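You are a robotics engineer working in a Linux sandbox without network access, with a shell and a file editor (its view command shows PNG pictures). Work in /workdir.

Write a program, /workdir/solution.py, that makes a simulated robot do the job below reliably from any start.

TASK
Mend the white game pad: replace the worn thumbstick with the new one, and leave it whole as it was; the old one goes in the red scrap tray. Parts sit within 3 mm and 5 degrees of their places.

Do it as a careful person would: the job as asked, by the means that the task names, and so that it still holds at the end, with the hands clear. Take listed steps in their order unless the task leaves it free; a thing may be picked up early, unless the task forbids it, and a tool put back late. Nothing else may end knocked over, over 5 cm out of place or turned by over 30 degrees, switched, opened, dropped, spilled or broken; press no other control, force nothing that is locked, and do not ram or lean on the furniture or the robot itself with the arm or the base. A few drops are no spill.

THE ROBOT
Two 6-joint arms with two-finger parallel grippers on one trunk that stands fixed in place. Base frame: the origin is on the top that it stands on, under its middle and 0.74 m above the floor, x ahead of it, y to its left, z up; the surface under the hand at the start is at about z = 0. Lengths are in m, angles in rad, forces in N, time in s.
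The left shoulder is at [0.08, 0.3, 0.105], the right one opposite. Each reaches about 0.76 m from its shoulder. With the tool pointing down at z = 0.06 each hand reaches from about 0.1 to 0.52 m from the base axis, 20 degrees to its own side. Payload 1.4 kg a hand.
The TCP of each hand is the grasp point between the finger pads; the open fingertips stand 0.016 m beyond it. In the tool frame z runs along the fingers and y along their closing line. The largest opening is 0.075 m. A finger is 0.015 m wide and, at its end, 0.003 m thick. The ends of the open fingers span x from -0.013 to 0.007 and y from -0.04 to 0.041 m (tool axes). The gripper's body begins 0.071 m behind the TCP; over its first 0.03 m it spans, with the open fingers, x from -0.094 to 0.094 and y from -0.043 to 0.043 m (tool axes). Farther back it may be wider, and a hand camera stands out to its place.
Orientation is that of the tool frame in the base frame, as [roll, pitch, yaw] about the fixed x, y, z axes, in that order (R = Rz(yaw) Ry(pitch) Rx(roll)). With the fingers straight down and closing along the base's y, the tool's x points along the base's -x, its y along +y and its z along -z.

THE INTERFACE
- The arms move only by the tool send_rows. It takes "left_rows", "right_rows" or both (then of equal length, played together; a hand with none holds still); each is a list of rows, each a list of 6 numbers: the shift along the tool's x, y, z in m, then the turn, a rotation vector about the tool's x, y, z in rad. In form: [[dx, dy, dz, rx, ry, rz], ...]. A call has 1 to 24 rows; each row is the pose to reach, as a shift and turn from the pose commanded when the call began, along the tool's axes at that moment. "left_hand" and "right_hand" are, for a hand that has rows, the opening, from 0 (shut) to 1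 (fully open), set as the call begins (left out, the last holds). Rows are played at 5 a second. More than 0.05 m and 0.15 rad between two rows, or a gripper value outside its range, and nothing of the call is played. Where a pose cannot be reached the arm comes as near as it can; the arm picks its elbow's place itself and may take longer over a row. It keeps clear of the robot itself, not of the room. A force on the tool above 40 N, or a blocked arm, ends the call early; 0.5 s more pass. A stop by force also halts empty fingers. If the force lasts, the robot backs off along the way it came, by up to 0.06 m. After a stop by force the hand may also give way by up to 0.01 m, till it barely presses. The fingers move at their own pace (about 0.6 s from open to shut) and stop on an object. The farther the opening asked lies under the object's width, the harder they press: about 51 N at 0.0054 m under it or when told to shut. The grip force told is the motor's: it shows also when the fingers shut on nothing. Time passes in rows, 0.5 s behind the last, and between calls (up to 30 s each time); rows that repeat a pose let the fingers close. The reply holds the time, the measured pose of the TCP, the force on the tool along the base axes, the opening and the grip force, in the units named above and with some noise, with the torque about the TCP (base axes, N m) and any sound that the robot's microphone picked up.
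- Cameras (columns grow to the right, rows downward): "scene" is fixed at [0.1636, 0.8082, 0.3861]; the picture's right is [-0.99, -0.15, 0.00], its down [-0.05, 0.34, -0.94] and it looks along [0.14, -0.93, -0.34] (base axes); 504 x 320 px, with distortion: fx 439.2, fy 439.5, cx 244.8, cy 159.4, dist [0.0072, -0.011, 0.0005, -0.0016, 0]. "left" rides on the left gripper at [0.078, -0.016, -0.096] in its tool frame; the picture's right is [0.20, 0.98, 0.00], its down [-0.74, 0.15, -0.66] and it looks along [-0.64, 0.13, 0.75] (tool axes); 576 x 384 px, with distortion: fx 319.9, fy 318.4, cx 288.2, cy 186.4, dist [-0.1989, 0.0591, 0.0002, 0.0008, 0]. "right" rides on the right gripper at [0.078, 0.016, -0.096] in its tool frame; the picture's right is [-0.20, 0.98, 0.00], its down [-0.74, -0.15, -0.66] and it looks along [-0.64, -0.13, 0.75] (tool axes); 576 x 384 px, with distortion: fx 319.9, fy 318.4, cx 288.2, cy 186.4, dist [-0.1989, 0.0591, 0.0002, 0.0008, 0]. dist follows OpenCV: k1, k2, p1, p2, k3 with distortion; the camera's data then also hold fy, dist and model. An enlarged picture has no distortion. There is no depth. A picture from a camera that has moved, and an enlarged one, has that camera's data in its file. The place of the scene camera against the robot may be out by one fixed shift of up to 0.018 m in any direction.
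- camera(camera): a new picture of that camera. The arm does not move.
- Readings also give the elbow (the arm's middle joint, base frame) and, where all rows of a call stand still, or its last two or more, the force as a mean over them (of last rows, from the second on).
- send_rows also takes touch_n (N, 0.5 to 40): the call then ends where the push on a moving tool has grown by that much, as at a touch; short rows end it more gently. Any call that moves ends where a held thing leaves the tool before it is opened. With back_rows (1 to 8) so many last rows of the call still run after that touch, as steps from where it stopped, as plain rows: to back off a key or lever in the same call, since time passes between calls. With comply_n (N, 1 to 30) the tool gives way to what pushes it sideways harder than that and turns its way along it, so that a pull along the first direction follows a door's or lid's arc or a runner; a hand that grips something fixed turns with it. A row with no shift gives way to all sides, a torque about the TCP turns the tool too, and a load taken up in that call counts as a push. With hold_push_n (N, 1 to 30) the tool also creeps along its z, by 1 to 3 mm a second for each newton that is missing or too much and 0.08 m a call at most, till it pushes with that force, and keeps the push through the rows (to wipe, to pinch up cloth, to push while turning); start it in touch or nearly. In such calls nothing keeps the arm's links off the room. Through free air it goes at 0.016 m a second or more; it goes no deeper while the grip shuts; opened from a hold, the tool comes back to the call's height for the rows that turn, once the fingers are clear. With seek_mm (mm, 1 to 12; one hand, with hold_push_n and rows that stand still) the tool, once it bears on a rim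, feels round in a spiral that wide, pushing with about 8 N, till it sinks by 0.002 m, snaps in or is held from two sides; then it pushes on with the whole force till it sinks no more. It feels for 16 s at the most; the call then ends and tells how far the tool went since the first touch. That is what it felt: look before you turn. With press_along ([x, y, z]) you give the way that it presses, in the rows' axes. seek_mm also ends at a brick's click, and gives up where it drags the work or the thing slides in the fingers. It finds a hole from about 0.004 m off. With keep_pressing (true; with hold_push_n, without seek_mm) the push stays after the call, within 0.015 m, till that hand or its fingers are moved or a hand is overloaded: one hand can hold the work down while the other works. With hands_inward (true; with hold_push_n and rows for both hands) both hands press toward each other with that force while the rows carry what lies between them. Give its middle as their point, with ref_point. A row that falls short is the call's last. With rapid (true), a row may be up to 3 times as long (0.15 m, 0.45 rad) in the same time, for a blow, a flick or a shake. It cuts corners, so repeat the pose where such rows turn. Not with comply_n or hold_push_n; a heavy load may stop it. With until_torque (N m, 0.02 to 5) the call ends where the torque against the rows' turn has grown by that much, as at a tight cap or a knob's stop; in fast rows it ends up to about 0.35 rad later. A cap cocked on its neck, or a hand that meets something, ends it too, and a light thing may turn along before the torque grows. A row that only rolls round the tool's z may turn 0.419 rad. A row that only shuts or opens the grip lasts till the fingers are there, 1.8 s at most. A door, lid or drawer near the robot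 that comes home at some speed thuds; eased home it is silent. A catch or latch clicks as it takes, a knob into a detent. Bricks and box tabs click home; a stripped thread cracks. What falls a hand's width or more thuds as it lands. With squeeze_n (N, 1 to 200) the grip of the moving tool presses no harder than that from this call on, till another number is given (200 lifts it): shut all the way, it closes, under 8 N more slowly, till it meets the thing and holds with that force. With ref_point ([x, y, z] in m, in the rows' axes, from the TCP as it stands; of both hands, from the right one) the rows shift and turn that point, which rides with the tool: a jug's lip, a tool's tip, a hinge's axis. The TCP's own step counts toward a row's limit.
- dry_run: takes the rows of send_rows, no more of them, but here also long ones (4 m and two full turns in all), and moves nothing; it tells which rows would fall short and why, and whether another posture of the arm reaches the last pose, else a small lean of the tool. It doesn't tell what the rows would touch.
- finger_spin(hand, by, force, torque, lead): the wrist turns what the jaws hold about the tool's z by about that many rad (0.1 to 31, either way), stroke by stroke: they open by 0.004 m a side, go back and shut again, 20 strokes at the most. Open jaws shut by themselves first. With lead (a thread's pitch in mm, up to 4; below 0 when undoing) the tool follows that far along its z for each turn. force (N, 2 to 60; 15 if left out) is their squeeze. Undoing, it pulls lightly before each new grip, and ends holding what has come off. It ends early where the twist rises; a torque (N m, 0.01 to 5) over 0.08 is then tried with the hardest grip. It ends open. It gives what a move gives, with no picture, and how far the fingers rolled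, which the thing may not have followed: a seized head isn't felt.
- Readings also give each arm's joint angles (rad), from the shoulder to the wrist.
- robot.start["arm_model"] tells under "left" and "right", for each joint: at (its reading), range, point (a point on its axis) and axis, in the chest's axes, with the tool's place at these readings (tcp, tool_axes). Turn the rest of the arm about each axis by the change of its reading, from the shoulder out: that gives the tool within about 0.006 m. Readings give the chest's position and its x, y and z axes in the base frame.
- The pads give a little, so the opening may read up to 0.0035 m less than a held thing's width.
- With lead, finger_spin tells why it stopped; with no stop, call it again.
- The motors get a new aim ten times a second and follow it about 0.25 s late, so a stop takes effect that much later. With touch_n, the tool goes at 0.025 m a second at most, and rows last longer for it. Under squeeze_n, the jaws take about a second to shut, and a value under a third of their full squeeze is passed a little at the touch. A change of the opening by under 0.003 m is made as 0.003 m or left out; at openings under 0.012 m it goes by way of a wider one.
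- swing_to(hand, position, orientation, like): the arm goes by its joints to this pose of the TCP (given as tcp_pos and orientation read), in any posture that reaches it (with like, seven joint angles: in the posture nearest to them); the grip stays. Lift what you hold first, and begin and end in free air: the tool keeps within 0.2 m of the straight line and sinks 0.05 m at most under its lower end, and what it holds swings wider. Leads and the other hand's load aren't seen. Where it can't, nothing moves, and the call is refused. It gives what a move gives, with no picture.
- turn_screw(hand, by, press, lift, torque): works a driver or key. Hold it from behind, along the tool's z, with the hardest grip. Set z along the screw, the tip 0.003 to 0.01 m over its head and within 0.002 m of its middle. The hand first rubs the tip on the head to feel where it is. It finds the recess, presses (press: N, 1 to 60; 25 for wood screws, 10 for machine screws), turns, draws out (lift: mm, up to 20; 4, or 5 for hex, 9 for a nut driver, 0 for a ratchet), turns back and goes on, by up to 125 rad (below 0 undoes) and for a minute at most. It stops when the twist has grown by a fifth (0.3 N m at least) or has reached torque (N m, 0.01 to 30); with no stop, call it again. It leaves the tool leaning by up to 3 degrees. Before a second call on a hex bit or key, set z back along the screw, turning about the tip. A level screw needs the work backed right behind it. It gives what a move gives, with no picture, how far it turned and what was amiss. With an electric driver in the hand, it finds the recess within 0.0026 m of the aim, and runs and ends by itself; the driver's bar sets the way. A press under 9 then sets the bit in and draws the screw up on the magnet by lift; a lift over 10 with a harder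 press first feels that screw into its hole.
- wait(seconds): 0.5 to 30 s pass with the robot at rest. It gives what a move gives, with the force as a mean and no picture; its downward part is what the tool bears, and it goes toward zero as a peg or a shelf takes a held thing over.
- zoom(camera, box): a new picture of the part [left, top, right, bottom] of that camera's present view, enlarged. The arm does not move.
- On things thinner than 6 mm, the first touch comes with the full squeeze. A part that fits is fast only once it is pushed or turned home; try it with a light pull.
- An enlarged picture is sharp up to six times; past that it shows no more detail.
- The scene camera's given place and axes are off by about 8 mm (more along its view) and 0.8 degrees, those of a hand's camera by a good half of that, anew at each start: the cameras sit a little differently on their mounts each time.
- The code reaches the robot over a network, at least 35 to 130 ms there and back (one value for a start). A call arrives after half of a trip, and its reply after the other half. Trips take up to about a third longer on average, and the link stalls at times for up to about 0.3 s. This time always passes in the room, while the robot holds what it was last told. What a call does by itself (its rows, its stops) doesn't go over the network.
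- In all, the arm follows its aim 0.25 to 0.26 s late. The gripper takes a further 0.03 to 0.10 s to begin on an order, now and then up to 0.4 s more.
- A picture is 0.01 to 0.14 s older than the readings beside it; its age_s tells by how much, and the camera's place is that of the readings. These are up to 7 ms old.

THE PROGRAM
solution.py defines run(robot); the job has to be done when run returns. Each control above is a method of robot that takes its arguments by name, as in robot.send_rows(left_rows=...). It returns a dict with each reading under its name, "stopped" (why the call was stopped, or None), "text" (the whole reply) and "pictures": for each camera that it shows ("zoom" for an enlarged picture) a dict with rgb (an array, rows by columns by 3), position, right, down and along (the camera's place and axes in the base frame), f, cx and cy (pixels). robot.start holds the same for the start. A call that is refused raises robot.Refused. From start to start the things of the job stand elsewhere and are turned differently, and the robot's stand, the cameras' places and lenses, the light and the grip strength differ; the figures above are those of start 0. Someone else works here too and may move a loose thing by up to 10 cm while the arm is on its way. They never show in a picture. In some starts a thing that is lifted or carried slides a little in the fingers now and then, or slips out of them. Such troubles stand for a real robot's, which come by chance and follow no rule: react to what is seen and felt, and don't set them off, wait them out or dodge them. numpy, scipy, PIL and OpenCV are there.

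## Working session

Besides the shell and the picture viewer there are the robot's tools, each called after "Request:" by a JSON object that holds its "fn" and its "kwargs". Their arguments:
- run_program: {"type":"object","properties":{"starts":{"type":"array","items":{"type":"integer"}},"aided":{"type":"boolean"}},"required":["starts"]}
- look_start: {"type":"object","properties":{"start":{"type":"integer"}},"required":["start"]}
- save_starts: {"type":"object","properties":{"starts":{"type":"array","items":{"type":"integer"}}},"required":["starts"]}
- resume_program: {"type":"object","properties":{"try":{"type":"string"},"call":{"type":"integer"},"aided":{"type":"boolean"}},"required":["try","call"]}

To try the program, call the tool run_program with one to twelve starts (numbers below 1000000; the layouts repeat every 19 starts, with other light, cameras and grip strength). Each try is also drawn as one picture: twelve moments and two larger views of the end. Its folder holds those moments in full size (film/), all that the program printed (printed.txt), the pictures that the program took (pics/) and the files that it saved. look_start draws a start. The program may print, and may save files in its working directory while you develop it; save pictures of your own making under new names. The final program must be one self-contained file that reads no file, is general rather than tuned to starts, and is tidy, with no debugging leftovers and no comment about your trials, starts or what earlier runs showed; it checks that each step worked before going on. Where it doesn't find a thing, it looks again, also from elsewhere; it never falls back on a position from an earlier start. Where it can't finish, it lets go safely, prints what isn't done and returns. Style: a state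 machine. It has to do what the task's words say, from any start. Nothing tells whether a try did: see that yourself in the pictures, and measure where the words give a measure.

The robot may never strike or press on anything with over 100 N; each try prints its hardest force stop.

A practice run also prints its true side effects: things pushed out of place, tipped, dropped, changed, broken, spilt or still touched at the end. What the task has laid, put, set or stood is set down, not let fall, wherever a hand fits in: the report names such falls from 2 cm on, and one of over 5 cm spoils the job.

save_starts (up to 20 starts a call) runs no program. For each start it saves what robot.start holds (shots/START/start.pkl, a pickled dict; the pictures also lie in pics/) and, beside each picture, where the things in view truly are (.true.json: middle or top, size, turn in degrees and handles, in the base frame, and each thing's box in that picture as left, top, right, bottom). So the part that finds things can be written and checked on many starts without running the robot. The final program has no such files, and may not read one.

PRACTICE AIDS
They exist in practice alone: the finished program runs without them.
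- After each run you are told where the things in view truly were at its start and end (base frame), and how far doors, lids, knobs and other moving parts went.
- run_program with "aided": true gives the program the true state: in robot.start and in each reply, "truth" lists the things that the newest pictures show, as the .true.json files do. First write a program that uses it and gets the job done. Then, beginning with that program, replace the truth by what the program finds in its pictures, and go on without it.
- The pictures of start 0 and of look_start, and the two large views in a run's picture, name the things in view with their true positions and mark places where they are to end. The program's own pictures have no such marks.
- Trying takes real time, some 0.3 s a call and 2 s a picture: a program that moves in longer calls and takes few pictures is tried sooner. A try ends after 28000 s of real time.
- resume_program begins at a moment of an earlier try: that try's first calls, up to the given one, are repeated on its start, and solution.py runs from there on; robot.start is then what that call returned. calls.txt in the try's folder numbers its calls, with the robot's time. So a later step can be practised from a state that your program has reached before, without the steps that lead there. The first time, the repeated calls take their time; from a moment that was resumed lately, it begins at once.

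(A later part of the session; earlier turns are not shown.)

```bash
cd /workdir && cat src/g_job.py
```

```text
# --------------------------------------------------------------------------
# The job, as a state machine that works through a list of steps.  Each step
# takes one part to one goal; each state does its work, checks it, and names
# the next state.
# --------------------------------------------------------------------------
ASIDE, AT_WORK, IN_TRAY, AT_HOME = "aside", "to the work place", "into the tray", "back to its place"
ON_SEAT, CHECKED = "onto its seat", "checked"
STICK_CHECKS = [(SOUND, CHECKED), (NEW, CHECKED)]
STEPS = ([(NEW, ASIDE), (PAD, AT_WORK)] + [(part, ASIDE) for part in (CROSS, DISC, PLATE, CAP, BRACKET)]
         + [(SOUND, CHECKED), (WORN, IN_TRAY), (NEW, ON_SEAT), (SOUND, CHECKED), (BRACKET, ON_SEAT)] + STICK_CHECKS
         + [(part, ON_SEAT) for part in (CAP, PLATE, CROSS, DISC)] + [(PAD, AT_HOME)])
SQUEEZE = 45
GAP = 3.5  # a part is lined up this far short of what it has to slip over
NUDGES = [(0, 0), (0, 0), (0, 0), (0.8, 0), (-0.8, 0), (0, 0.8), (0, -0.8)]
TRAY_FLOOR = 4.0
SEATED = np.array([2.0, 1.8, 0.07])  # how far off its seat a part may be: mm aside, mm up, rad
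MOST_TROUBLES, MOST_STATES = 5, 150  # in one step
ALL_TROUBLES = 25


class Mender(Bench):
    def __init__(self, robot):
        super().__init__(robot)
        self.steps = list(STEPS)
        self.home = None  # where the pad stood
        self.arm = self.grasp = self.opening = self.target = None  # how the present step is done
        self.last_leg = False  # whether the target is the step's goal
        self.last_seen = None  # where a part was when it went missing
        self.states = self.troubles = self.all_troubles = 0

    @property
    def part(self):
        return self.steps[0][0]

    @property
    def goal(self):
        return self.steps[0][1]

    def run(self, state="survey"):
        while state:
            self.states += 1
            if self.states > MOST_STATES or self.troubles > MOST_TROUBLES or self.all_troubles > ALL_TROUBLES:
                state = "give_up"
            try:
                state = getattr(self, "state_" + state)()
            except Trouble as trouble:
                print(f"Trouble in state '{state}': {trouble}")
                self.troubles, self.all_troubles = self.troubles + 1, self.all_troubles + 1
                state = "recover"

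    # ---- choosing what to do ----

    def state_survey(self):
        for arm in (self.left, self.right):
            arm.resync()
            arm.calibrate()
        for arm in (self.left, self.right):
            if not arm.calibrated and not any(arm.calibrate() for _ in self.lookouts(arm.tool, [arm])):
                raise Trouble(f"the {arm.side} camera does not make out the fingertips")
        for thing, likely in ((PAD, (350, 130)), (TRAY, (330, -190)), (NEW, (270, -90))):
            if thing not in self.places and not self.hunt(thing, flat(*likely, 0)):
                raise Trouble(f"the {thing.name} is nowhere to be seen")
        self.work = next((place for place in (shifted(WORK, (0, y, 0)) for y in (0, 20, 40, 60))
                          if TRAY.gaps(self.places[TRAY], apply(place, PAD.footprint())).min() > 10), WORK)
        return "plan"

    def goal_poses(self):
        """The poses that would meet the present step's goal, the best first."""
        part, goal = self.steps[0]
        if goal == ASIDE:
            return list(itertools.islice(self.free_spots(part, part.spot, [yaw_of(WORK)]), 12))
        if goal == IN_TRAY:
            return [flat(*self.places[TRAY][:2, 3], TRAY_FLOOR)]
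        if goal == ON_SEAT:
            return [self.places[PAD] @ self.seats[part]]
        if goal == AT_WORK:
            return [self.work]
        return [self.home @ flat(0, 0, 0, yaw) for yaw in (0, 0.1, -0.1, 0.2, -0.2)]

    def ways(self, start, ends, arms, margin):
        """Each (arm, grasp, start, end) with which one hand can take the part to one of the ends.

        Of a part that looks the same when turned, the start is given turned to suit the hand.
        """
        part = self.part
        count = 1 if part in self.fitted else max(part.folds, 2)
        turns = [flat(0, 0, 0, 2 * PI * k / count) for k in range(count)]
        grasp = shifted(part.grasp, -part.deeper * UP) if part in self.fitted else part.grasp
        holds = [(grasp, start @ turn) if part.folds > 1 else (turn @ grasp, start) for turn in turns]
        for arm in arms:
            near = [(grasp, frame) for grasp, frame in holds if arm.reaches(frame @ grasp, margin)]
            if part.folds > 1:
                near.sort(key=lambda hold: max(abs(arm.joints_for(hold[1] @ hold[0])[5]), 1.3))
            for (grasp, frame), end in itertools.product(near, ends):
                if arm.reaches(end @ grasp, margin):
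                    yield arm, grasp, frame, end

    def first_leg(self, margin):
        """The way to the goal, or else to a spot where the part changes hands or is gripped anew."""
        part, goal = self.steps[0]
        start, ends, both = self.place_of(part), self.goal_poses(), (self.left, self.right)
        first_arms = both[:1] if part.holds and part in self.fitted else both
        last_arms = both[:1] if goal == ON_SEAT else first_arms
        way = next(self.ways(start, ends, last_arms, margin), None)
        self.last_leg = way is not None
        if way is None:
            yaws = yaw_of(WORK) + np.array([0, -0.6, -1.2, 0.6, 1.2, 1.8, -1.8][:1 if part.folds > 1 else None])
            spots = itertools.islice(self.free_spots(part, part.spot or WORK[:2, 3], yaws), 80)
            way = next((first for spot in spots for first in self.ways(start, [spot], first_arms, margin)
                        if next(self.ways(first[3], ends, last_arms, margin), None)), None)
        return way

    def pad_astray(self):
        shift, turn = distance(self.work, self.places[PAD])
        return shift > 45 or turn > 15 * DEG

    def is_snapped(self, part):
        return bool(part.holds) and part in self.fitted and self.fast >= self.push_fits()

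    def goal_is_met(self):
        part, goal = self.steps[0]
        if part in self.fitted:
            return False
        if goal == IN_TRAY:
            return TRAY.gaps(self.places[TRAY], apply(self.places[part], part.corners(-1))).max() == 0
        return goal == ASIDE and part not in self.askew and self.is_clear(part, self.places[part])

    def state_plan(self):
        if not self.steps:
            return "finish"
        part, goal = self.steps[0]
        if goal == CHECKED:
            return "review"
        if self.goal_is_met():
            return "next"
        if part in self.askew:
            return "plan_pinch"
        if part is not PAD and (part in self.fitted or goal == ON_SEAT) and self.pad_astray():
            self.steps.insert(0, (PAD, AT_WORK))
            return "plan"
        way = self.first_leg(0.13) or self.first_leg(0.06)
        loose = part is not PAD and part not in self.fitted
        if loose and not (way and self.hand_fits(part, way[2], way[1], part.width, part.opening)):
            return "plan_pinch"
        if way is None:
            raise Trouble(f"no hand can take the {part.name} {goal}")
        self.arm, self.grasp, start, self.target = way
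        self.width, self.opening = part.width, part.opening
        if part not in self.fitted:
            self.places[part] = start
        return "steady" if self.is_snapped(part) else "find"

    def state_plan_pinch(self):
        """A part that lies badly is taken in whatever way it can be, and first set down in the open."""
        way = self.pinch_for(self.part)
        if way is None:
            raise Trouble(f"the fingers cannot get at the {self.part.name}")
        self.arm, self.grasp, self.width, self.opening = way
        self.target = None
        return "find"

    # ---- taking a part ----

    def state_steady(self):
        hold = self.part.holds[self.troubles % 2]
        if self.pressing != hold:
            self.hold_pad_down(hold)
        return "find"

    def seek(self, thing):
        """Looks all over for a thing that is not where it was."""
        before = self.places[thing]
        self.let_pad_go()
        if not self.hunt(thing, before):
            self.places[thing] = before
            raise Trouble(f"the {thing.name} is nowhere to be seen")

    def state_find(self):
        part, arm = self.part, self.arm
        thing = PAD if part in self.fitted else part
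        if not self.is_snapped(part):
            self.let_pad_go()
        self.make_way_for(arm)
        before = self.places[thing]
        self.travel(arm, self.place_of(part) @ self.grasp, opening=self.opening)
        if part in self.askew:
            self.glance(arm, PAD, 20, 0.06)
            self.follow(arm, part, 12, 0.08)
        elif not self.glance(arm, thing):
            self.seek(thing)
            return "plan"
        if thing is PAD and self.home is None:
            self.tell_sticks_apart()
        if part in self.fitted and not part.holds and np.any(self.off_seat(arm, part) > SEATED):
            raise Trouble(f"the {part.name} is not on its seat")
        if self.target is None and not self.hand_fits(part, self.places[part], self.grasp, self.width, self.opening):
            return "plan"
        return "grasp" if distance(before, self.places[thing])[0] < 30 else "plan"

    def tell_sticks_apart(self):
        """The sound stick has a teal ring on a black cap; the worn one is pale."""
        pad = self.places[PAD]
        rings = [apply(pad, np.c_[circle(5.5, *place)[0], np.full(40, 55.3)]) for place in STICK_PLACES]
        view = self.arm.picture(np.vstack(rings) + 10 * UP * (np.arange(80) % 2 - 0.5)[:, None], most=2)
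        teal = [np.median(view.sample(view.pixels(ring)[None])[0] @ CONTRASTS[TEAL]) for ring in rings]
        self.set_worn_side(int(np.argmin(teal)))

    def state_grasp(self):
        part, arm = self.part, self.arm
        thing = PAD if part in self.fitted else part
        for attempt in range(9):
            target = self.place_of(part) @ self.grasp
            above = arm.tool[2, 3] - target[2, 3]
            lead_in = arm.route(shifted(target, above * UP), shifted(target, 14 * UP), step=15) if above > 16 else None
            arm.land(arm.nearly(target), lead_in=lead_in)
            self.follow(arm, thing)
            miss = twist(inv(self.place_of(part) @ self.grasp) @ arm.tool)
            if np.all(np.abs(miss) < np.array([1.3, 1.3, 1.0, 0.03, 0.03, 0.03]) * (1 + 0.17 * attempt)):
                break
        else:
            raise Trouble(f"the fingers do not get into place around the {part.name}")
        if part is PAD and self.home is None:
            self.home = self.places[PAD]
        self.in_hand = inv(arm.tool) @ self.place_of(part)
        self.in_hand[1, 3] -= (self.in_hand @ self.grasp)[1, 3]
        arm.grip(0, SQUEEZE)
        if not self.grips(arm):
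            raise Trouble(f"the fingers have not shut on the {part.name}")
        self.holder, self.carried = arm, part
        if part in self.fitted:
            self.fitted.remove(part)
            return "pull" if part.holds else "lift"
        self.forget(part)
        if self.target is None:
            self.check_grip()
            return "unload"
        return "carry"

    def carried_off_seat(self):
        """The carried part's pose in the frame of its seat."""
        return inv(self.places[PAD] @ self.seats[self.part]) @ self.arm.tool @ self.in_hand

    def measure(self):
        """Looks at the carried part and at the pad; the part's height over its seat."""
        self.check_grip()
        self.follow(self.arm, PAD)
        return self.carried_off_seat()[2, 3]

    def over_seat(self, height, nudge=(0, 0)):
        """The tool's pose with the carried part that high over its seat."""
        return self.places[PAD] @ self.seats[self.part] @ pose((*nudge, height)) @ inv(self.in_hand)

    def state_pull(self):
        arm = self.arm
        if self.pressing:
            self.bear_down(self.right.tool)
        links, start = arm.links, arm.tool[2, 3]
        for force in (6, 9, 12, 15):
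            if self.fast <= self.push_fits() or arm.tool[2, 3] > start + 5:
                break
            arm.strain(links, (force - 3, force - 1.5, force, force))
        if self.fast <= self.push_fits() or self.measure() > 2.5:
            self.fast = self.push_fits()
            return "lift"
        arm.strain(links, (3, 0, -2, 0))
        raise Trouble(f"the {self.part.name} does not come off")

    def state_lift(self):
        part, arm = self.part, self.arm
        if self.measure() < 22 and part is BRACKET:
            # Its holes are barely wider than the caps of the loose sticks.
            arm.go(self.over_seat(13), step=4)
            self.line_up(19, -GAP - 2, run_up=0.5)
            arm.dip(-18)
        top = part.entries[0][0]
        arm.go(self.over_seat(top + 10), step=6)
        if self.measure() < top:
            raise Trouble(f"the {part.name} has not come clear of the pad")
        return "carry"

    # ---- putting it down ----

    def state_carry(self):
        part, arm = self.part, self.arm
        self.travel(arm, self.target @ inv(self.in_hand))
        if self.last_leg and self.goal in (IN_TRAY, ON_SEAT):
            thing, before = TRAY if self.goal == IN_TRAY else PAD, self.goal_poses()[0]
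            seen = self.glance(arm, thing)
            if not seen:
                self.seek(thing)
            self.target = self.goal_poses()[0] @ inv(before) @ self.target
            if not seen:
                return "carry"
        self.check_grip()
        if not (self.last_leg and self.goal == ON_SEAT):
            return "set_down"
        if apply(inv(self.in_hand), FINGER_LENGTH * UP)[2] > part.high[2] - 3.5:
            raise Trouble(f"the {part.name} has slid to the very fingertips")
        return "fit"

    def state_set_down(self):
        part, arm = self.part, self.arm
        target = self.target @ inv(self.in_hand)
        arm.go(pose((*target[:2, 3], arm.tool[2, 3]), target[:3, :3]), shifted(target, 6 * UP), step=12)
        arm.touch_down()
        self.last_seen = arm.tool @ self.in_hand
        self.let_go()
        if tilt_of(self.target) > 0.1:
            return "locate"
        self.places[part] = levelled(self.last_seen, TRAY_FLOOR if self.last_leg and self.goal == IN_TRAY else 0)
        self.follow(arm, part, 8)
        return "next" if self.last_leg else "plan"

    def let_go(self):
        """Opens the fingers and draws them back clear of the part."""
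        arm, top = self.holder, apply(self.in_hand, self.carried.corners())[:, 2].min()
        arm.grip(self.opening)
        self.holder = self.carried = None
        arm.go(arm.tool @ pose(-max(FINGER_LENGTH + 10 - top, 20) * UP), step=10)

    def line_up(self, height, gap, run_up=1.0, nudge=(0, 0)):
        """Brings the part to `gap` over a height, so that a dip takes it through that height dead centre."""
        part, arm = self.part, self.arm
        checked = False
        for attempt in range(24):
            target = self.over_seat(height, nudge)
            above = arm.tool[2, 3] - target[2, 3]
            through = arm.chain.forward(arm.dipped(arm.links, above))
            miss = twist(inv(target @ self.in_hand) @ through @ self.in_hand)
            stray = np.hypot(*miss[:2]) + 0.5 * part.high[0] * abs(miss[5])
            if stray < 0.5 + 0.03 * attempt and np.abs(miss[3:]).max() < 0.03 and abs(above - gap) < 2.5:
                if checked:
                    return
                self.measure()
                checked = True
            else:
                lead_in = None
                if above > gap + 16:
                    lead_in = arm.route(shifted(target, above * UP), shifted(target, (gap + 14) * UP), step=8)
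                arm.land(arm.dipped(arm.nearly(target), -gap), run_up, lead_in)
                checked = False
        raise Trouble(f"the {part.name} does not line up with its seat")

    def state_fit(self):
        """Lowers the part past one post or socket after the other; where it catches, it is lined up anew."""
        part, arm = self.part, self.arm
        height = np.inf
        for top, past in part.entries:
            for attempt, nudge in enumerate(NUDGES):
                if height < past:
                    break
                self.line_up(top - 2, GAP + 2, 1.0 if (top, past) == part.entries[0] else 0.5, nudge)
                arm.dip(GAP + top - past + 5.5)
                height = self.measure() - 0.3 * attempt
                if height >= past:
                    arm.dip(height - top - GAP)
            if height >= past:
                raise Trouble(f"the {part.name} does not slip into place")
        return "release"

    def state_release(self):
        self.arm.strain(self.arm.links, (-2, -4, -4, 0))
        self.let_go()
        self.fitted.append(self.part)
        return "inspect"

    def state_inspect(self):
        part, arm = self.part, self.arm
        self.follow(arm, PAD)
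        off = self.off_seat(arm, part)
        if self.is_snapped(part):
            if np.isfinite(off[0]) and np.any(off > SEATED):
                self.steps.insert(0, (part, ASIDE))
                raise Trouble(f"the {part.name} has snapped in askew")
            return "next"
        if np.any(off > SEATED + (0, 1.2 * bool(part.holds), 0)):
            raise Trouble(f"the {part.name} is not on its seat")
        return "press" if part.holds else "next"

    def looks_seated(self, part):
        """Looks from above whether a fitted part is on its seat."""
        self.make_way_for(self.left)
        self.travel(self.left, self.place_of(part) @ part.grasp, opening=60)
        self.glance(self.left, PAD)
        return np.all(self.off_seat(self.left, part) < SEATED + (0, 1.2 * bool(part.holds), 0))

    def state_review(self):
        """A stick that has left its socket is fitted anew; the bracket comes off for that."""
        stick = self.part
        if self.looks_seated(stick):
            return "next"
        parts = [BRACKET, stick] if BRACKET in self.fitted else [stick]
        self.steps[:0] = [(part, ASIDE) for part in parts] + [(part, ON_SEAT) for part in parts[::-1]]
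        raise Trouble(f"the {stick.name} is not on its seat")

    def state_press(self):
        """Presses the part just fitted, and then any other that may have come loose, until all have snapped."""
        others = [part for part in (PLATE, CROSS) if part in self.fitted and part is not self.part]
        for part in [self.part] * 2 + others + [self.part]:
            self.press_home(part)
            if self.fast >= self.push_fits():
                self.fast = self.push_fits()
                return "inspect"
        if self.troubles:
            print(f"No snap was heard from the {self.part.name}.")
            self.fast = self.push_fits()
        raise Trouble(f"the {self.part.name} does not snap home")

    def press_home(self, part):
        """A push fit goes home under the shut fingertips, which leave it free to sit straight."""
        arm, before = self.arm, self.fast
        tip = self.seats[part] @ pointing_down((0, 0, part.high[2] + FINGER_LENGTH), part.push_yaw)
        arm.go(shifted(self.places[PAD] @ tip, 20 * UP))
        arm.grip(0)
        if arm.width > 4:
            raise Trouble("the fingers do not shut")
        arm.dip(self.poise(arm, tip, 3, 1.6) + 3)
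        links = arm.links
        for force in range(6, 35, 4):
            arm.strain(links, (2 - force, -force, -force))
            if self.fast > before:
                break
        arm.strain(links, np.linspace(-force, 0, 7))
        arm.go(shifted(arm.tool, 25 * UP), step=10)
        arm.grip(part.opening)

    def state_next(self):
        part, goal = self.steps.pop(0)
        print(f"Done: {part.name} {goal}")
        self.states, self.troubles, self.fast = 0, 0, self.push_fits()
        return "plan"

    # ---- setting things right ----

    def free_hand(self):
        """Opens the working hand and raises it."""
        arm, self.holder, self.carried = self.arm, None, None
        arm.grip(max(self.opening, arm.width))
        arm.go(shifted(arm.tool, max(95 - arm.tool[2, 3], 5) * UP), step=10)

    def state_recover(self):
        """Frees the hands, unless one still has the part."""
        for arm in (self.left, self.right):
            arm.sag, arm.friction = arm.sag / 2, (arm.friction + FRICTION) / 2
        self.let_pad_go()
        if not self.steps or self.arm is None:
            return "survey" if self.steps else "finish"
        part = self.part
        if self.holder and self.grips(self.holder):
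            return "unload"
        if self.holder:
            self.last_seen = self.arm.tool @ self.in_hand
        elif part in self.fitted or part in self.places:
            self.last_seen = self.place_of(part)
        self.free_hand()
        return "plan" if self.goal == CHECKED else "locate"

    def check_sticks_first(self):
        """A bracket that has gone wrong on its way on may have moved the sticks."""
        if self.steps[0] == (BRACKET, ON_SEAT):
            self.steps[:0] = [(BRACKET, ASIDE)] + STICK_CHECKS

    def state_unload(self):
        """The part in the fingers is left on its seat, or laid in the open to be gripped anew."""
        part, arm = self.part, self.arm
        frame = arm.tool @ self.in_hand
        off = np.eye(4) * np.nan if part is PAD else self.carried_off_seat()
        if self.target is not None and np.linalg.norm(off[:3, 3]) < 3 and tilt_of(off) < 0.1:
            self.let_go()
            self.last_seen = frame
            return "locate"
        self.check_sticks_first()
        yaws = yaw_of(frame) + np.array([0, 0.6, -0.6, 1.2, -1.2, 1.8, -1.8, 2.5, -2.5])
        spots = map(self.righted, itertools.islice(self.free_spots(part, part.spot or frame[:2, 3], yaws), 1500))
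        grasp = inv(self.in_hand)
        self.target, self.last_leg = next((spot for spot in spots if arm.reaches(spot @ grasp, 0.12)
                                           and self.hand_fits(part, shifted(spot, UP), grasp, self.width)), None), False
        if self.target is None:
            raise Trouble(f"there is no room to set the {part.name} down")
        return "lift" if np.hypot(*off[:2, 3]) < 7 and off[2, 3] < part.entries[0][0] - 2 else "carry"

    def state_locate(self):
        """Looks for the part on its seat, then near where it was, then all over."""
        part, near = self.part, self.last_seen
        if part is not PAD and self.over_pad(near[:3, 3], 20):
            self.forget(part)
            self.fitted += [part] * (part not in self.fitted)
            if self.is_snapped(part) or self.looks_seated(part):
                self.arm = self.left
                return "inspect" if self.goal == ON_SEAT else "plan"
            self.fitted.remove(part)
        self.check_sticks_first()
        if (part is not PAD and self.look_around(part, near, 0.6, 0.8) or self.hunt(part, near)
                or part is not PAD and self.look_around(part, near, PI, PI)):
            return "plan"
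        raise Trouble(f"the {part.name} is nowhere to be seen")

    # ---- ending ----

    def state_finish(self):
        self.rest(self.right)
        self.rest(self.left)
        print("The game pad is mended.")

    def state_give_up(self):
        """Sets down what is held, takes the hands away, and tells what is left to do."""
        actions = [self.let_pad_go]
        if self.holder:
            actions.append(lambda: self.holder.touch_down(16))
        if self.arm:
            actions.append(self.free_hand)
        for action in actions + [lambda: self.rest(self.right), lambda: self.rest(self.left)]:
            try:
                action()
            except Trouble as trouble:
                print(f"While giving up: {trouble}")
        for part, goal in self.steps:
            print(f"Not done: {part.name} {goal}")


def run(robot):
    Mender(robot).run()
```

```bash
cd /workdir && cat src/f_bench.py
```

```text
# --------------------------------------------------------------------------
# The bench: what stands where, how to find it, and how to get there.
# --------------------------------------------------------------------------
WORK = flat(320, 70, 0, -35 * DEG)  # both hands reach the pad here
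SPARE_ROOM = (215, -65), (445, 335)  # parts may be laid aside between these corners
CLEARANCE, EMPTY_CLEARANCE = 14.0, 24.0  # under a carried part, and under empty fingers
LOOSE = spread(8, 8, 8, 0.15, 0.15, 0.15)
SKY = 1e6 * UP
MOST_LEAN = 35 * DEG  # of a hand near the mat
WEAK_MATCH, GOOD_MATCH, SURE_MATCH = 0.3, 0.45, 0.52
# Where the left hand rests and where it looks from (x, y, yaw); the right one's are mirrored.
REST = (330, 330, 0.0)
LOOKOUTS = [(250, 110, 0.0), (250, 215, 0.0), (330, 140, 0.0), (260, 150, -1.4), (250, 10, 0.0),
            (260, 210, 1.3), (350, 300, 0.0), (370, 240, -1.4), (230, 320, 0.0), (330, 300, 1.4)]


class Bench:
    """The two arms, and the program's belief about the things before them."""

    def __init__(self, robot):
        self.left, self.right = Arm(robot, "left", self.listen), Arm(robot, "right", self.listen)
        self.places = {}  # poses of the things on the mat
        self.askew = set()  # those of them that do not stand flat on it
        self.fitted = [CROSS, DISC, PLATE, CAP, BRACKET, WORN, SOUND]  # what is on the pad
        self.seats = {part: part.seat for part in self.fitted}
        self.set_worn_side(0)
        self.holder = self.carried = self.in_hand = None  # arm, part, and its pose in the tool's frame
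        self.width = 0.0  # of the part, where it is held
        self.pressing = None  # the point of the pad that the right hand holds down
        self.work = WORK
        self.fast = self.push_fits()  # how many push fits are home, by their sounds

    def listen(self, reply):
        heard = "".join(line for line in reply["text"].splitlines() if line.startswith("heard"))
        self.fast += heard.count("snap") - heard.count("pop")
        if reply.get("stopped"):
            for arm in (self.left, self.right):
                arm.halt(reply)

    def push_fits(self):
        return sum(bool(part.holds) for part in self.fitted)

    def set_worn_side(self, side):
        self.seats[WORN] = self.seats[NEW] = flat(*STICK_PLACES[side], 14)
        self.seats[SOUND] = flat(*STICK_PLACES[1 - side], 14)

    def place_of(self, part):
        return self.places[PAD] @ self.seats[part] if part in self.fitted else self.places[part]

    def over_pad(self, point, margin=0.0):
        """Whether a point lies over the part of the pad that the face plate covers."""
        return PAD in self.places and PLATE.gaps(self.places[PAD], [point])[0] <= margin

    def shape_of(self, part, without=None):
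        if part is not PAD:
            return part.shape
        return sum((p.shape.placed(self.seats[p]) for p in self.fitted if p is not without), PAD.shape)

    def in_the_way(self, part):
        """All else that may hide a part from a camera."""
        shape = Shape()
        for other, frame in self.places.items():
            if other is not part and not (other is PAD and part in self.fitted):
                shape += self.shape_of(other).placed(frame, hiding_only=True)
        if part in self.fitted:
            shape += self.shape_of(PAD, without=part).placed(self.places[PAD], hiding_only=True)
        if self.carried not in (None, part):
            shape += self.shape_of(self.carried).placed(self.holder.tool @ self.in_hand, hiding_only=True)
        return shape

    # ---- seeing ----

    def match(self, view, part, guess, covariance, reach, turn):
        """The best fit of a part near a guess."""
        shape, others = self.shape_of(part), self.in_the_way(part)
        fit = refine(view, shape, guess, guess, covariance, others)
        if fit.score < 0.6:
            eye, depths = view.camera[:3, 3], (0.93, 1, 1.07) if reach > 10 else (1,)
            steps = 20 * np.arange(-int(reach / 20 + 0.3), int(reach / 20 + 0.3) + 1)
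            points = [guess[:3, 3] + (x, y, 0) for x in steps for y in steps if np.hypot(x, y) < reach + 6]
            yaws = np.linspace(-turn, turn, 2 * int(turn / 0.1 + 0.5) + 1) if turn > 0.05 else (0,)
            frames = [pose(eye + depth * (point - eye), rot(yaw * UP) @ guess[:3, :3])
                      for point in points for depth in depths for yaw in yaws]
            starts = search(view, shape, frames, min(reach, 15), others, shrink=4 if reach > 10 else 3)
            fit = best([fit] + [refine(view, shape, s, guess, covariance, others) for s in starts])
        return fit

    def pore_over(self, view, part, guess, reach, most_turn, most_tilt, step):
        """The best fits of a part that may be shifted, turned and tilted from a guess; no two of them alike."""
        eye, middle, others = view.camera[:3, 3], apply(guess, part.middle), self.in_the_way(part)
        turns = [guess[:3, :3] @ turn for turn in attitudes(min(most_turn, PI / part.folds), most_tilt, step)]
        frames = [pose(eye + depth * (middle - eye) - turn @ part.middle, turn)
                  for turn in turns for depth in np.exp(0.3 * min(step, 0.3) * np.arange(-2, 3))]
        fits = [Fit(frame, None) for frame in [guess] + search(view, part.shape, frames, reach, keep=40)]
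        for keep in (12, 6):
            fits = [refine(view, part.shape, fit.frame, fit.frame, LOOSE, others) for fit in fits]
            fits = [fit for fit in fits if -12 < part.lowest(fit.frame) < 62]
            fits.sort(key=lambda fit: -fit.proof)
            fits = [fit for i, fit in enumerate(fits)
                    if all(distance(fit.frame, better.frame)[0] > 2 for better in fits[:i])][:keep]
        return fits

    def trace_askew(self, part, guess, arm, reach=8.0):
        """Looks for a part that lies askew near a guess; the best fit."""
        view = arm.picture(apply(guess, part.corners(reach)))
        fit = refine(view, part.shape, guess, guess, LOOSE, self.in_the_way(part))
        for _ in range(2):
            if fit.proof < 0.72:
                fit = max([fit] + self.pore_over(view, part, guess, reach, 0.1, 0.3, 0.1), key=lambda f: f.proof)
                guess = fit.frame
        # Its distance is less sure than that it is not in the mat.
        ray = fit.frame[:3, 3] - view.camera[:3, 3]
        fit.frame = shifted(fit.frame, ray / ray[2] * np.clip(-part.lowest(fit.frame), 0, 5))
        return fit

    def sight(self, arm, part, guess, reach=6.0, turn=0.04, sure=False):
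        """Looks for a thing near a guess; its pose, or None."""
        if part in self.askew:
            fit = self.trace_askew(part, guess, arm, reach)
            return fit.frame if fit.proof > GOOD_MATCH else None
        view = arm.picture(apply(guess, part.corners(0.7 * reach)))
        covariance = arm.expect(guess, reach / 2, turn)
        fit = self.match(view, part, guess, covariance, reach, turn)
        least = WEAK_MATCH if reach < 8 and distance(guess, fit.frame)[0] < 2 else GOOD_MATCH
        if fit.score < least or (sure and fit.proof < SURE_MATCH):
            return None
        return levelled(arm.learn(fit, guess, covariance), guess[2, 3])

    def glance(self, arm, part, reach=40.0, turn=0.12):
        """Renews the place of a thing; tells whether it was seen."""
        frame = self.sight(arm, part, self.places[part], reach, turn)
        if frame is not None:
            self.places[part] = frame
        return frame is not None

    def follow(self, arm, part, reach=6.0, turn=0.04):
        """Renews the place of a thing that should not have gone far."""
        if not any(self.glance(arm, part, reach * wider, turn * wider) for wider in (1, 3)):
            raise Trouble(f"the {part.name} is not where it was")
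        return self.places[part]

    def scan(self, arm, part):
        """Looks for a thing anywhere in the hand's present view; its pose, or None."""
        view, size = arm.picture(), np.linalg.norm(part.high - part.low)
        tiles = np.array([(x, y, 0.0) for x in range(170, 520, 45) for y in range(-340, 450, 45)])
        local = apply(inv(view.camera), tiles)
        tiles = tiles[view.spans(local, -10) & (np.linalg.norm(local, axis=1) < 400)]
        yaws = np.arange(0, 2 * PI / part.folds, 0.175 if size > 60 else 0.27)
        frames = [flat(*tile, yaw) for tile in tiles for yaw in yaws]
        tried = []
        for frame in search(view, self.shape_of(part), frames, 26, self.in_the_way(part),
                            shrink=4 if size > 100 else 2, keep=40):
            guess = flat(*view.on_level(view.pixels(frame[:3, 3]), 0), yaw_of(frame))
            taken = any(thing.gaps(place, [guess[:3, 3]])[0] == 0 for thing, place in self.places.items()
                        if thing is not PAD) or self.over_pad(guess[:3, 3])
            if len(tried) < 4 and not taken and all(distance(guess, t)[0] > 12 for t in tried):
                tried.append(guess)
                found = self.sight(arm, part, guess, 14, 0.2 if size > 60 else PI / part.folds, sure=True)
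                if found is not None:
                    return found
        return None

    def lookouts(self, near, arms):
        """Takes a hand to one lookout after the other, beginning near a pose; yields its arm there."""
        lookouts = [(arm, self.mirrored(arm, place, 130)) for place in LOOKOUTS for arm in arms]
        lookouts.sort(key=lambda item: np.linalg.norm(apply(item[1], (-40, 0, 146))[:2] - near[:2, 3]))
        for arm, lookout in lookouts:
            self.make_way_for(arm)
            self.travel(arm, lookout, opening=None if self.holder else 75)
            yield arm

    def hunt(self, part, near):
        """Looks all over the mat for a thing that stands on it; tells whether it was found."""
        self.forget(part)
        for arm in self.lookouts(near, [self.holder] if self.holder else [self.left, self.right]):
            frame = self.scan(arm, part)
            if frame is not None:
                turn = yaw_of(frame) - yaw_of(near)
                self.places[part] = frame @ flat(0, 0, 0, wrap(turn, 2 * PI / part.folds) - turn)
                return True
        return False

    def look_around(self, part, near, most_turn, most_tilt):
        """Looks from three sides for a part that has fallen; tells whether it was found."""
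        arm = self.left if near[1, 3] > -60 else self.right
        self.make_way_for(arm)
        self.forget(part)
        for side in (0, 1.1, -1.1):
            lookout = pointing_down((*near[:2, 3], 112), yaw_of(WORK) * (arm is self.left) + side) @ pose((20, 0, 0))
            self.travel(arm, lookout, opening=75)
            self.glance(arm, PAD)
            view = arm.picture(apply(levelled(near, 15), part.corners(35)))
            guess = levelled(near, 25 - part.middle[2])
            rough = self.pore_over(view, part, guess, 50, most_turn, most_tilt, 0.25 if part.long else 0.33)
            fit = max((self.trace_askew(part, f.frame, arm) for f in rough[:3] if f.proof > WEAK_MATCH),
                      key=lambda f: f.proof, default=Fit(None, None))
            if fit.proof > SURE_MATCH:
                frame = None
                if tilt_of(fit.frame) < (0.07 if part.long else 0.2) and fit.frame[2, 3] < 9:
                    guess = flat(*view.on_level(view.pixels(fit.frame[:3, 3]), 0), yaw_of(fit.frame))
                    frame = self.sight(arm, part, guess, sure=True)
                if frame is None:
                    frame = fit.frame
                    self.askew.add(part)
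                self.places[part] = frame
                return True
        return False

    def forget(self, part):
        self.places.pop(part, None)
        self.askew.discard(part)

    def check_grip(self):
        """Renews the pose of the carried part in the hand, where it may have slid downwards."""
        arm, part = self.holder, self.carried
        if not self.grips(arm):
            raise Trouble(f"the {part.name} has slipped out of the fingers")
        guess = arm.tool @ self.in_hand
        view = arm.picture(np.vstack([apply(shifted(guess, z * UP), part.corners(3)) for z in (0, -6)]))
        axes = np.kron(np.eye(2), self.in_hand[:3, :3])
        covariance = axes.T @ spread(0.6, 0.5, 1.5, 0.02, 0.05, 0.02) @ axes
        fit = refine(view, self.shape_of(part), guess, guess, covariance, self.in_the_way(part))
        for slide, turn in ((3, 0), (8, 0.1), (14, 0)):
            if fit.score < 0.55:
                slid = self.match(view, part, shifted(guess, -slide * UP), 9 * covariance, 8, turn)
                risen = slid.frame[2, 3] - guess[2, 3]
                if slid.score > max(fit.score + 0.1, GOOD_MATCH) and risen < (3.5 if slid.score > 0.85 else 1.5):
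                    fit = slid
        if fit.score < WEAK_MATCH:
            raise Trouble(f"the {part.name} is not in the fingers as it should be")
        if fit.score > GOOD_MATCH:
            self.in_hand = inv(arm.tool) @ fit.frame

    def grips(self, arm):
        return abs(arm.width - self.width) < 2.5

    def off_seat(self, arm, part):
        """How far a fitted part is seen to be from its seat: (mm aside, mm up, rad)."""
        seat = self.place_of(part)
        view = arm.picture(apply(seat, part.corners(6)))
        fit = self.match(view, part, seat, spread(0.7, 0.7, 3, 0.05, 0.05, 0.08), 6, 0)
        off = twist(inv(seat) @ fit.frame) if fit.score > GOOD_MATCH else np.full(6, np.inf)
        return np.array([np.hypot(*off[:2]), off[2], np.linalg.norm(off[3:])])

    # ---- getting about ----

    @staticmethod
    def mirrored(arm, place, height):
        side = 1 if arm.side == "left" else -1
        return pointing_down((place[0], side * place[1], height), side * place[2])

    def headroom(self, points):
        """How far these points could sink before one of them is level with the mat or with a thing near it."""
        floor = np.zeros(len(points))
        for thing, frame in self.places.items():
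            top = apply(frame, thing.corners())[:, 2].max()
            floor = np.maximum(floor, top * (thing.gaps(frame, points) < 20))
        return (points[:, 2] - floor).min()

    def travel(self, arm, target, opening=None):
        """Takes a hand, and what it carries, over whatever stands between, to above the target."""
        if not arm.aim_known:
            arm.go(shifted(arm.tool, 8 * UP))
            arm.resync()
        start, points, clearance = arm.tool, hand_points(max(arm.width, opening or 0)), EMPTY_CLEARANCE
        if arm is self.holder:
            load = np.vstack([self.carried.plan(), self.carried.corners()])
            points, clearance = np.vstack([points, apply(self.in_hand, load)]), CLEARANCE
        # The hand turns the way that its wrist allows, which need not be the short one.
        swing = (arm.nearly(target) - arm.links) @ arm.chain.motion(arm.links)[1][5]
        unturned = pose(target[:3, 3], rot(-swing * UP) @ target[:3, :3])
        shift, turn = distance(start, unturned)
        poses = []
        for share in np.linspace(0, 1, int(max(shift / 25, (turn + abs(swing)) / 0.11)) + 2):
            tool = between(start, unturned, share)
            poses.append(pose(tool[:3, 3], rot(share * swing * UP) @ tool[:3, :3]))
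        heights = [tool[2, 3] - self.headroom(apply(tool, points)) + clearance for tool in poses]
        for i, tool in enumerate(poses):
            height = max(heights[max(i - 1, 0):i + 2])
            tool[2, 3] = height if arm is self.holder and 0 < i < len(poses) - 1 else max(height, tool[2, 3])
        if poses[0][2, 3] > start[2, 3] + 5:
            arm.go(poses[0])
        arm.go(*poses[1:], step=40, opening=opening)

    def rest(self, arm):
        if arm is self.right:
            self.let_pad_go()
        target = self.mirrored(arm, REST, 120)
        if distance(arm.tool, target)[0] > 40:
            self.travel(arm, target)

    def make_way_for(self, arm):
        if arm is self.right:
            self.let_pad_go()
            self.rest(self.left)
        elif self.pressing is None:
            self.rest(self.right)

    def is_clear(self, part, frame):
        """Whether a part would stand clear of everything else, and of the work place."""
        others = [(thing, place) for thing, place in self.places.items() if thing is not part]
        if part is not PAD:
            others.append((PAD, self.work))
        return all(thing.gaps(place, apply(frame, part.footprint())).min() > 16
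                   and part.gaps(frame, apply(place, thing.footprint())).min() > 16 for thing, place in others)

    def free_spots(self, part, near, yaws):
        """Poses in which a part would stand clear, the nearest first."""
        (left, low), (right, high) = SPARE_ROOM
        spots = [tuple(near)] + list(itertools.product(range(left, right, 15), range(low, high, 15)))
        for spot, yaw in itertools.product(sorted(spots, key=lambda s: np.linalg.norm(np.subtract(s, near))), yaws):
            points = apply(flat(*spot, 0, yaw), part.footprint())
            inside = np.all((points[:, :2] > (left - 5, low - 5)) & (points[:, :2] < (right + 5, high + 5)))
            if inside and self.is_clear(part, flat(*spot, 0, yaw)):
                yield flat(*spot, 0, yaw)

    def hand_fits(self, part, frame, grasp, width, opening=None):
        """Whether the hand can be at a part without meeting anything; with an opening, also come down around it."""
        tool, gaps = frame @ grasp, np.linspace(width, (opening or width) + 2, 3)
        swept = apply(tool, np.vstack([hand_points(gap) for gap in gaps]))
        if swept[:, 2].min() < 0.3 or self.in_the_way(part).hides(swept - 0.5 * UP, SKY).any():
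            return False
        return not (opening and part.shape.placed(frame, hiding_only=True).hides(apply(tool, hand_points(opening - 2)), SKY).any())

    def pinch_for(self, part):
        """The best (arm, grasp, width, opening) for a part that lies askew or hemmed in, or None."""
        frame, options = self.places[part], []
        for (pinch, width), pitch in itertools.product(part.pinches(), np.arange(0, 360, 8) * DEG):
            tips = pinch @ pose(rotation=rot((0, pitch, 0)))
            before, after = lean_of(frame @ tips), lean_of(tips)  # as it lies, and with the part upright
            if before < MOST_LEAN + 0.02:
                cost = 0.5 * before + after + 2 * max(after - MOST_LEAN, 0) + abs(pinch[0, 3]) / 150
                options += [(cost - depth / 20 - gap / 100, tips @ pose((0, 0, depth - FINGER_LENGTH)), width, gap)
                            for depth in (7, 5, 3, 1, -1) for gap in (14, 8)]
        options.sort(key=lambda option: option[0])
        for arm in (self.left, self.right):
            for _, grasp, width, gap in options[:3000]:
                if self.hand_fits(part, frame, grasp, width, width + gap) and arm.reaches(frame @ grasp, 0.1):
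                    return arm, grasp, width, width + gap
        return None

    def righted(self, spot):
        """The pose in which the carried part can be left at a spot, as upright as the hand can lean."""
        tool = spot @ inv(self.in_hand)
        back = rot(unit(np.cross(UP, tool[:3, 2])) * max(lean_of(tool) - MOST_LEAN, 0))
        frame = pose(apply(spot, self.carried.middle) - back @ spot[:3, :3] @ self.carried.middle, back @ spot[:3, :3])
        hand = apply(frame @ inv(self.in_hand), hand_points(self.width))
        return shifted(frame, -min(hand[:, 2].min(), self.carried.lowest(frame)) * UP)

    # ---- pressing with shut fingers ----

    def poise(self, arm, target, gap, tolerance):
        """Brings the tool to `gap` over a pose in the pad's frame, so that a dip will take it there."""
        for attempt in range(8):
            arm.land(arm.dipped(arm.nearly(self.places[PAD] @ target), -gap))
            aim = self.follow(arm, PAD) @ target
            above = arm.tool[2, 3] - aim[2, 3]
            miss = arm.chain.forward(arm.dipped(arm.links, above))[:2, 3] - aim[:2, 3]
            if np.linalg.norm(miss) < tolerance * (1 + 0.15 * attempt):
                return above
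        raise Trouble(f"the {arm.side} fingertips do not get into place")

    @staticmethod
    def leaning(hold, up=0.0, back=0.0):
        """The right tool in the pad's frame, leaning away over the grips, with its tip at a hold."""
        axes = rot(PI / 2 * UP) @ rot((0, -hold[3], 0)) @ pointing_down((0, 0, 0))[:3, :3] @ rot(-PI / 2 * UP)
        return pose(np.add(hold[:3], (0, -back, up)) - FINGER_LENGTH * axes[:, 2], axes)

    def hold_pad_down(self, hold):
        """Presses on the pad with the right hand's shut fingers."""
        arm = self.right
        self.make_way_for(arm)
        if not arm.aim_known:
            arm.resync()
        arm.go(*(self.places[PAD] @ self.leaning((0,) + hold[1:], *off) for off in ((70, 110), (45, 35))), opening=0)
        self.pressing = hold
        self.follow(arm, PAD, 20, 0.08)
        arm.go(*(self.places[PAD] @ self.leaning(hold, *off) for off in ((40, 30), (14, 5))))
        self.follow(arm, PAD, 8)
        arm.dip(self.poise(arm, self.leaning(hold), 5, 2.5) + 2)
        self.bear_down(self.places[PAD] @ self.leaning(hold))

    def bear_down(self, target):
        self.right.strain(self.right.links, (-2, -4.5, -7, -10, -10))
        if distance(target, self.right.tool)[0] > 10:
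            raise Trouble("the right fingers have slid off the game pad")

    def let_pad_go(self):
        if self.pressing is not None:
            arm, self.pressing = self.right, None
            arm.strain(arm.links, (-6, -3, 0))
            away = self.places[PAD][:3, :3] @ (0, -1, 0)
            arm.go(shifted(arm.tool, 25 * UP + 10 * away), shifted(arm.tool, 65 * UP + 110 * away))
```

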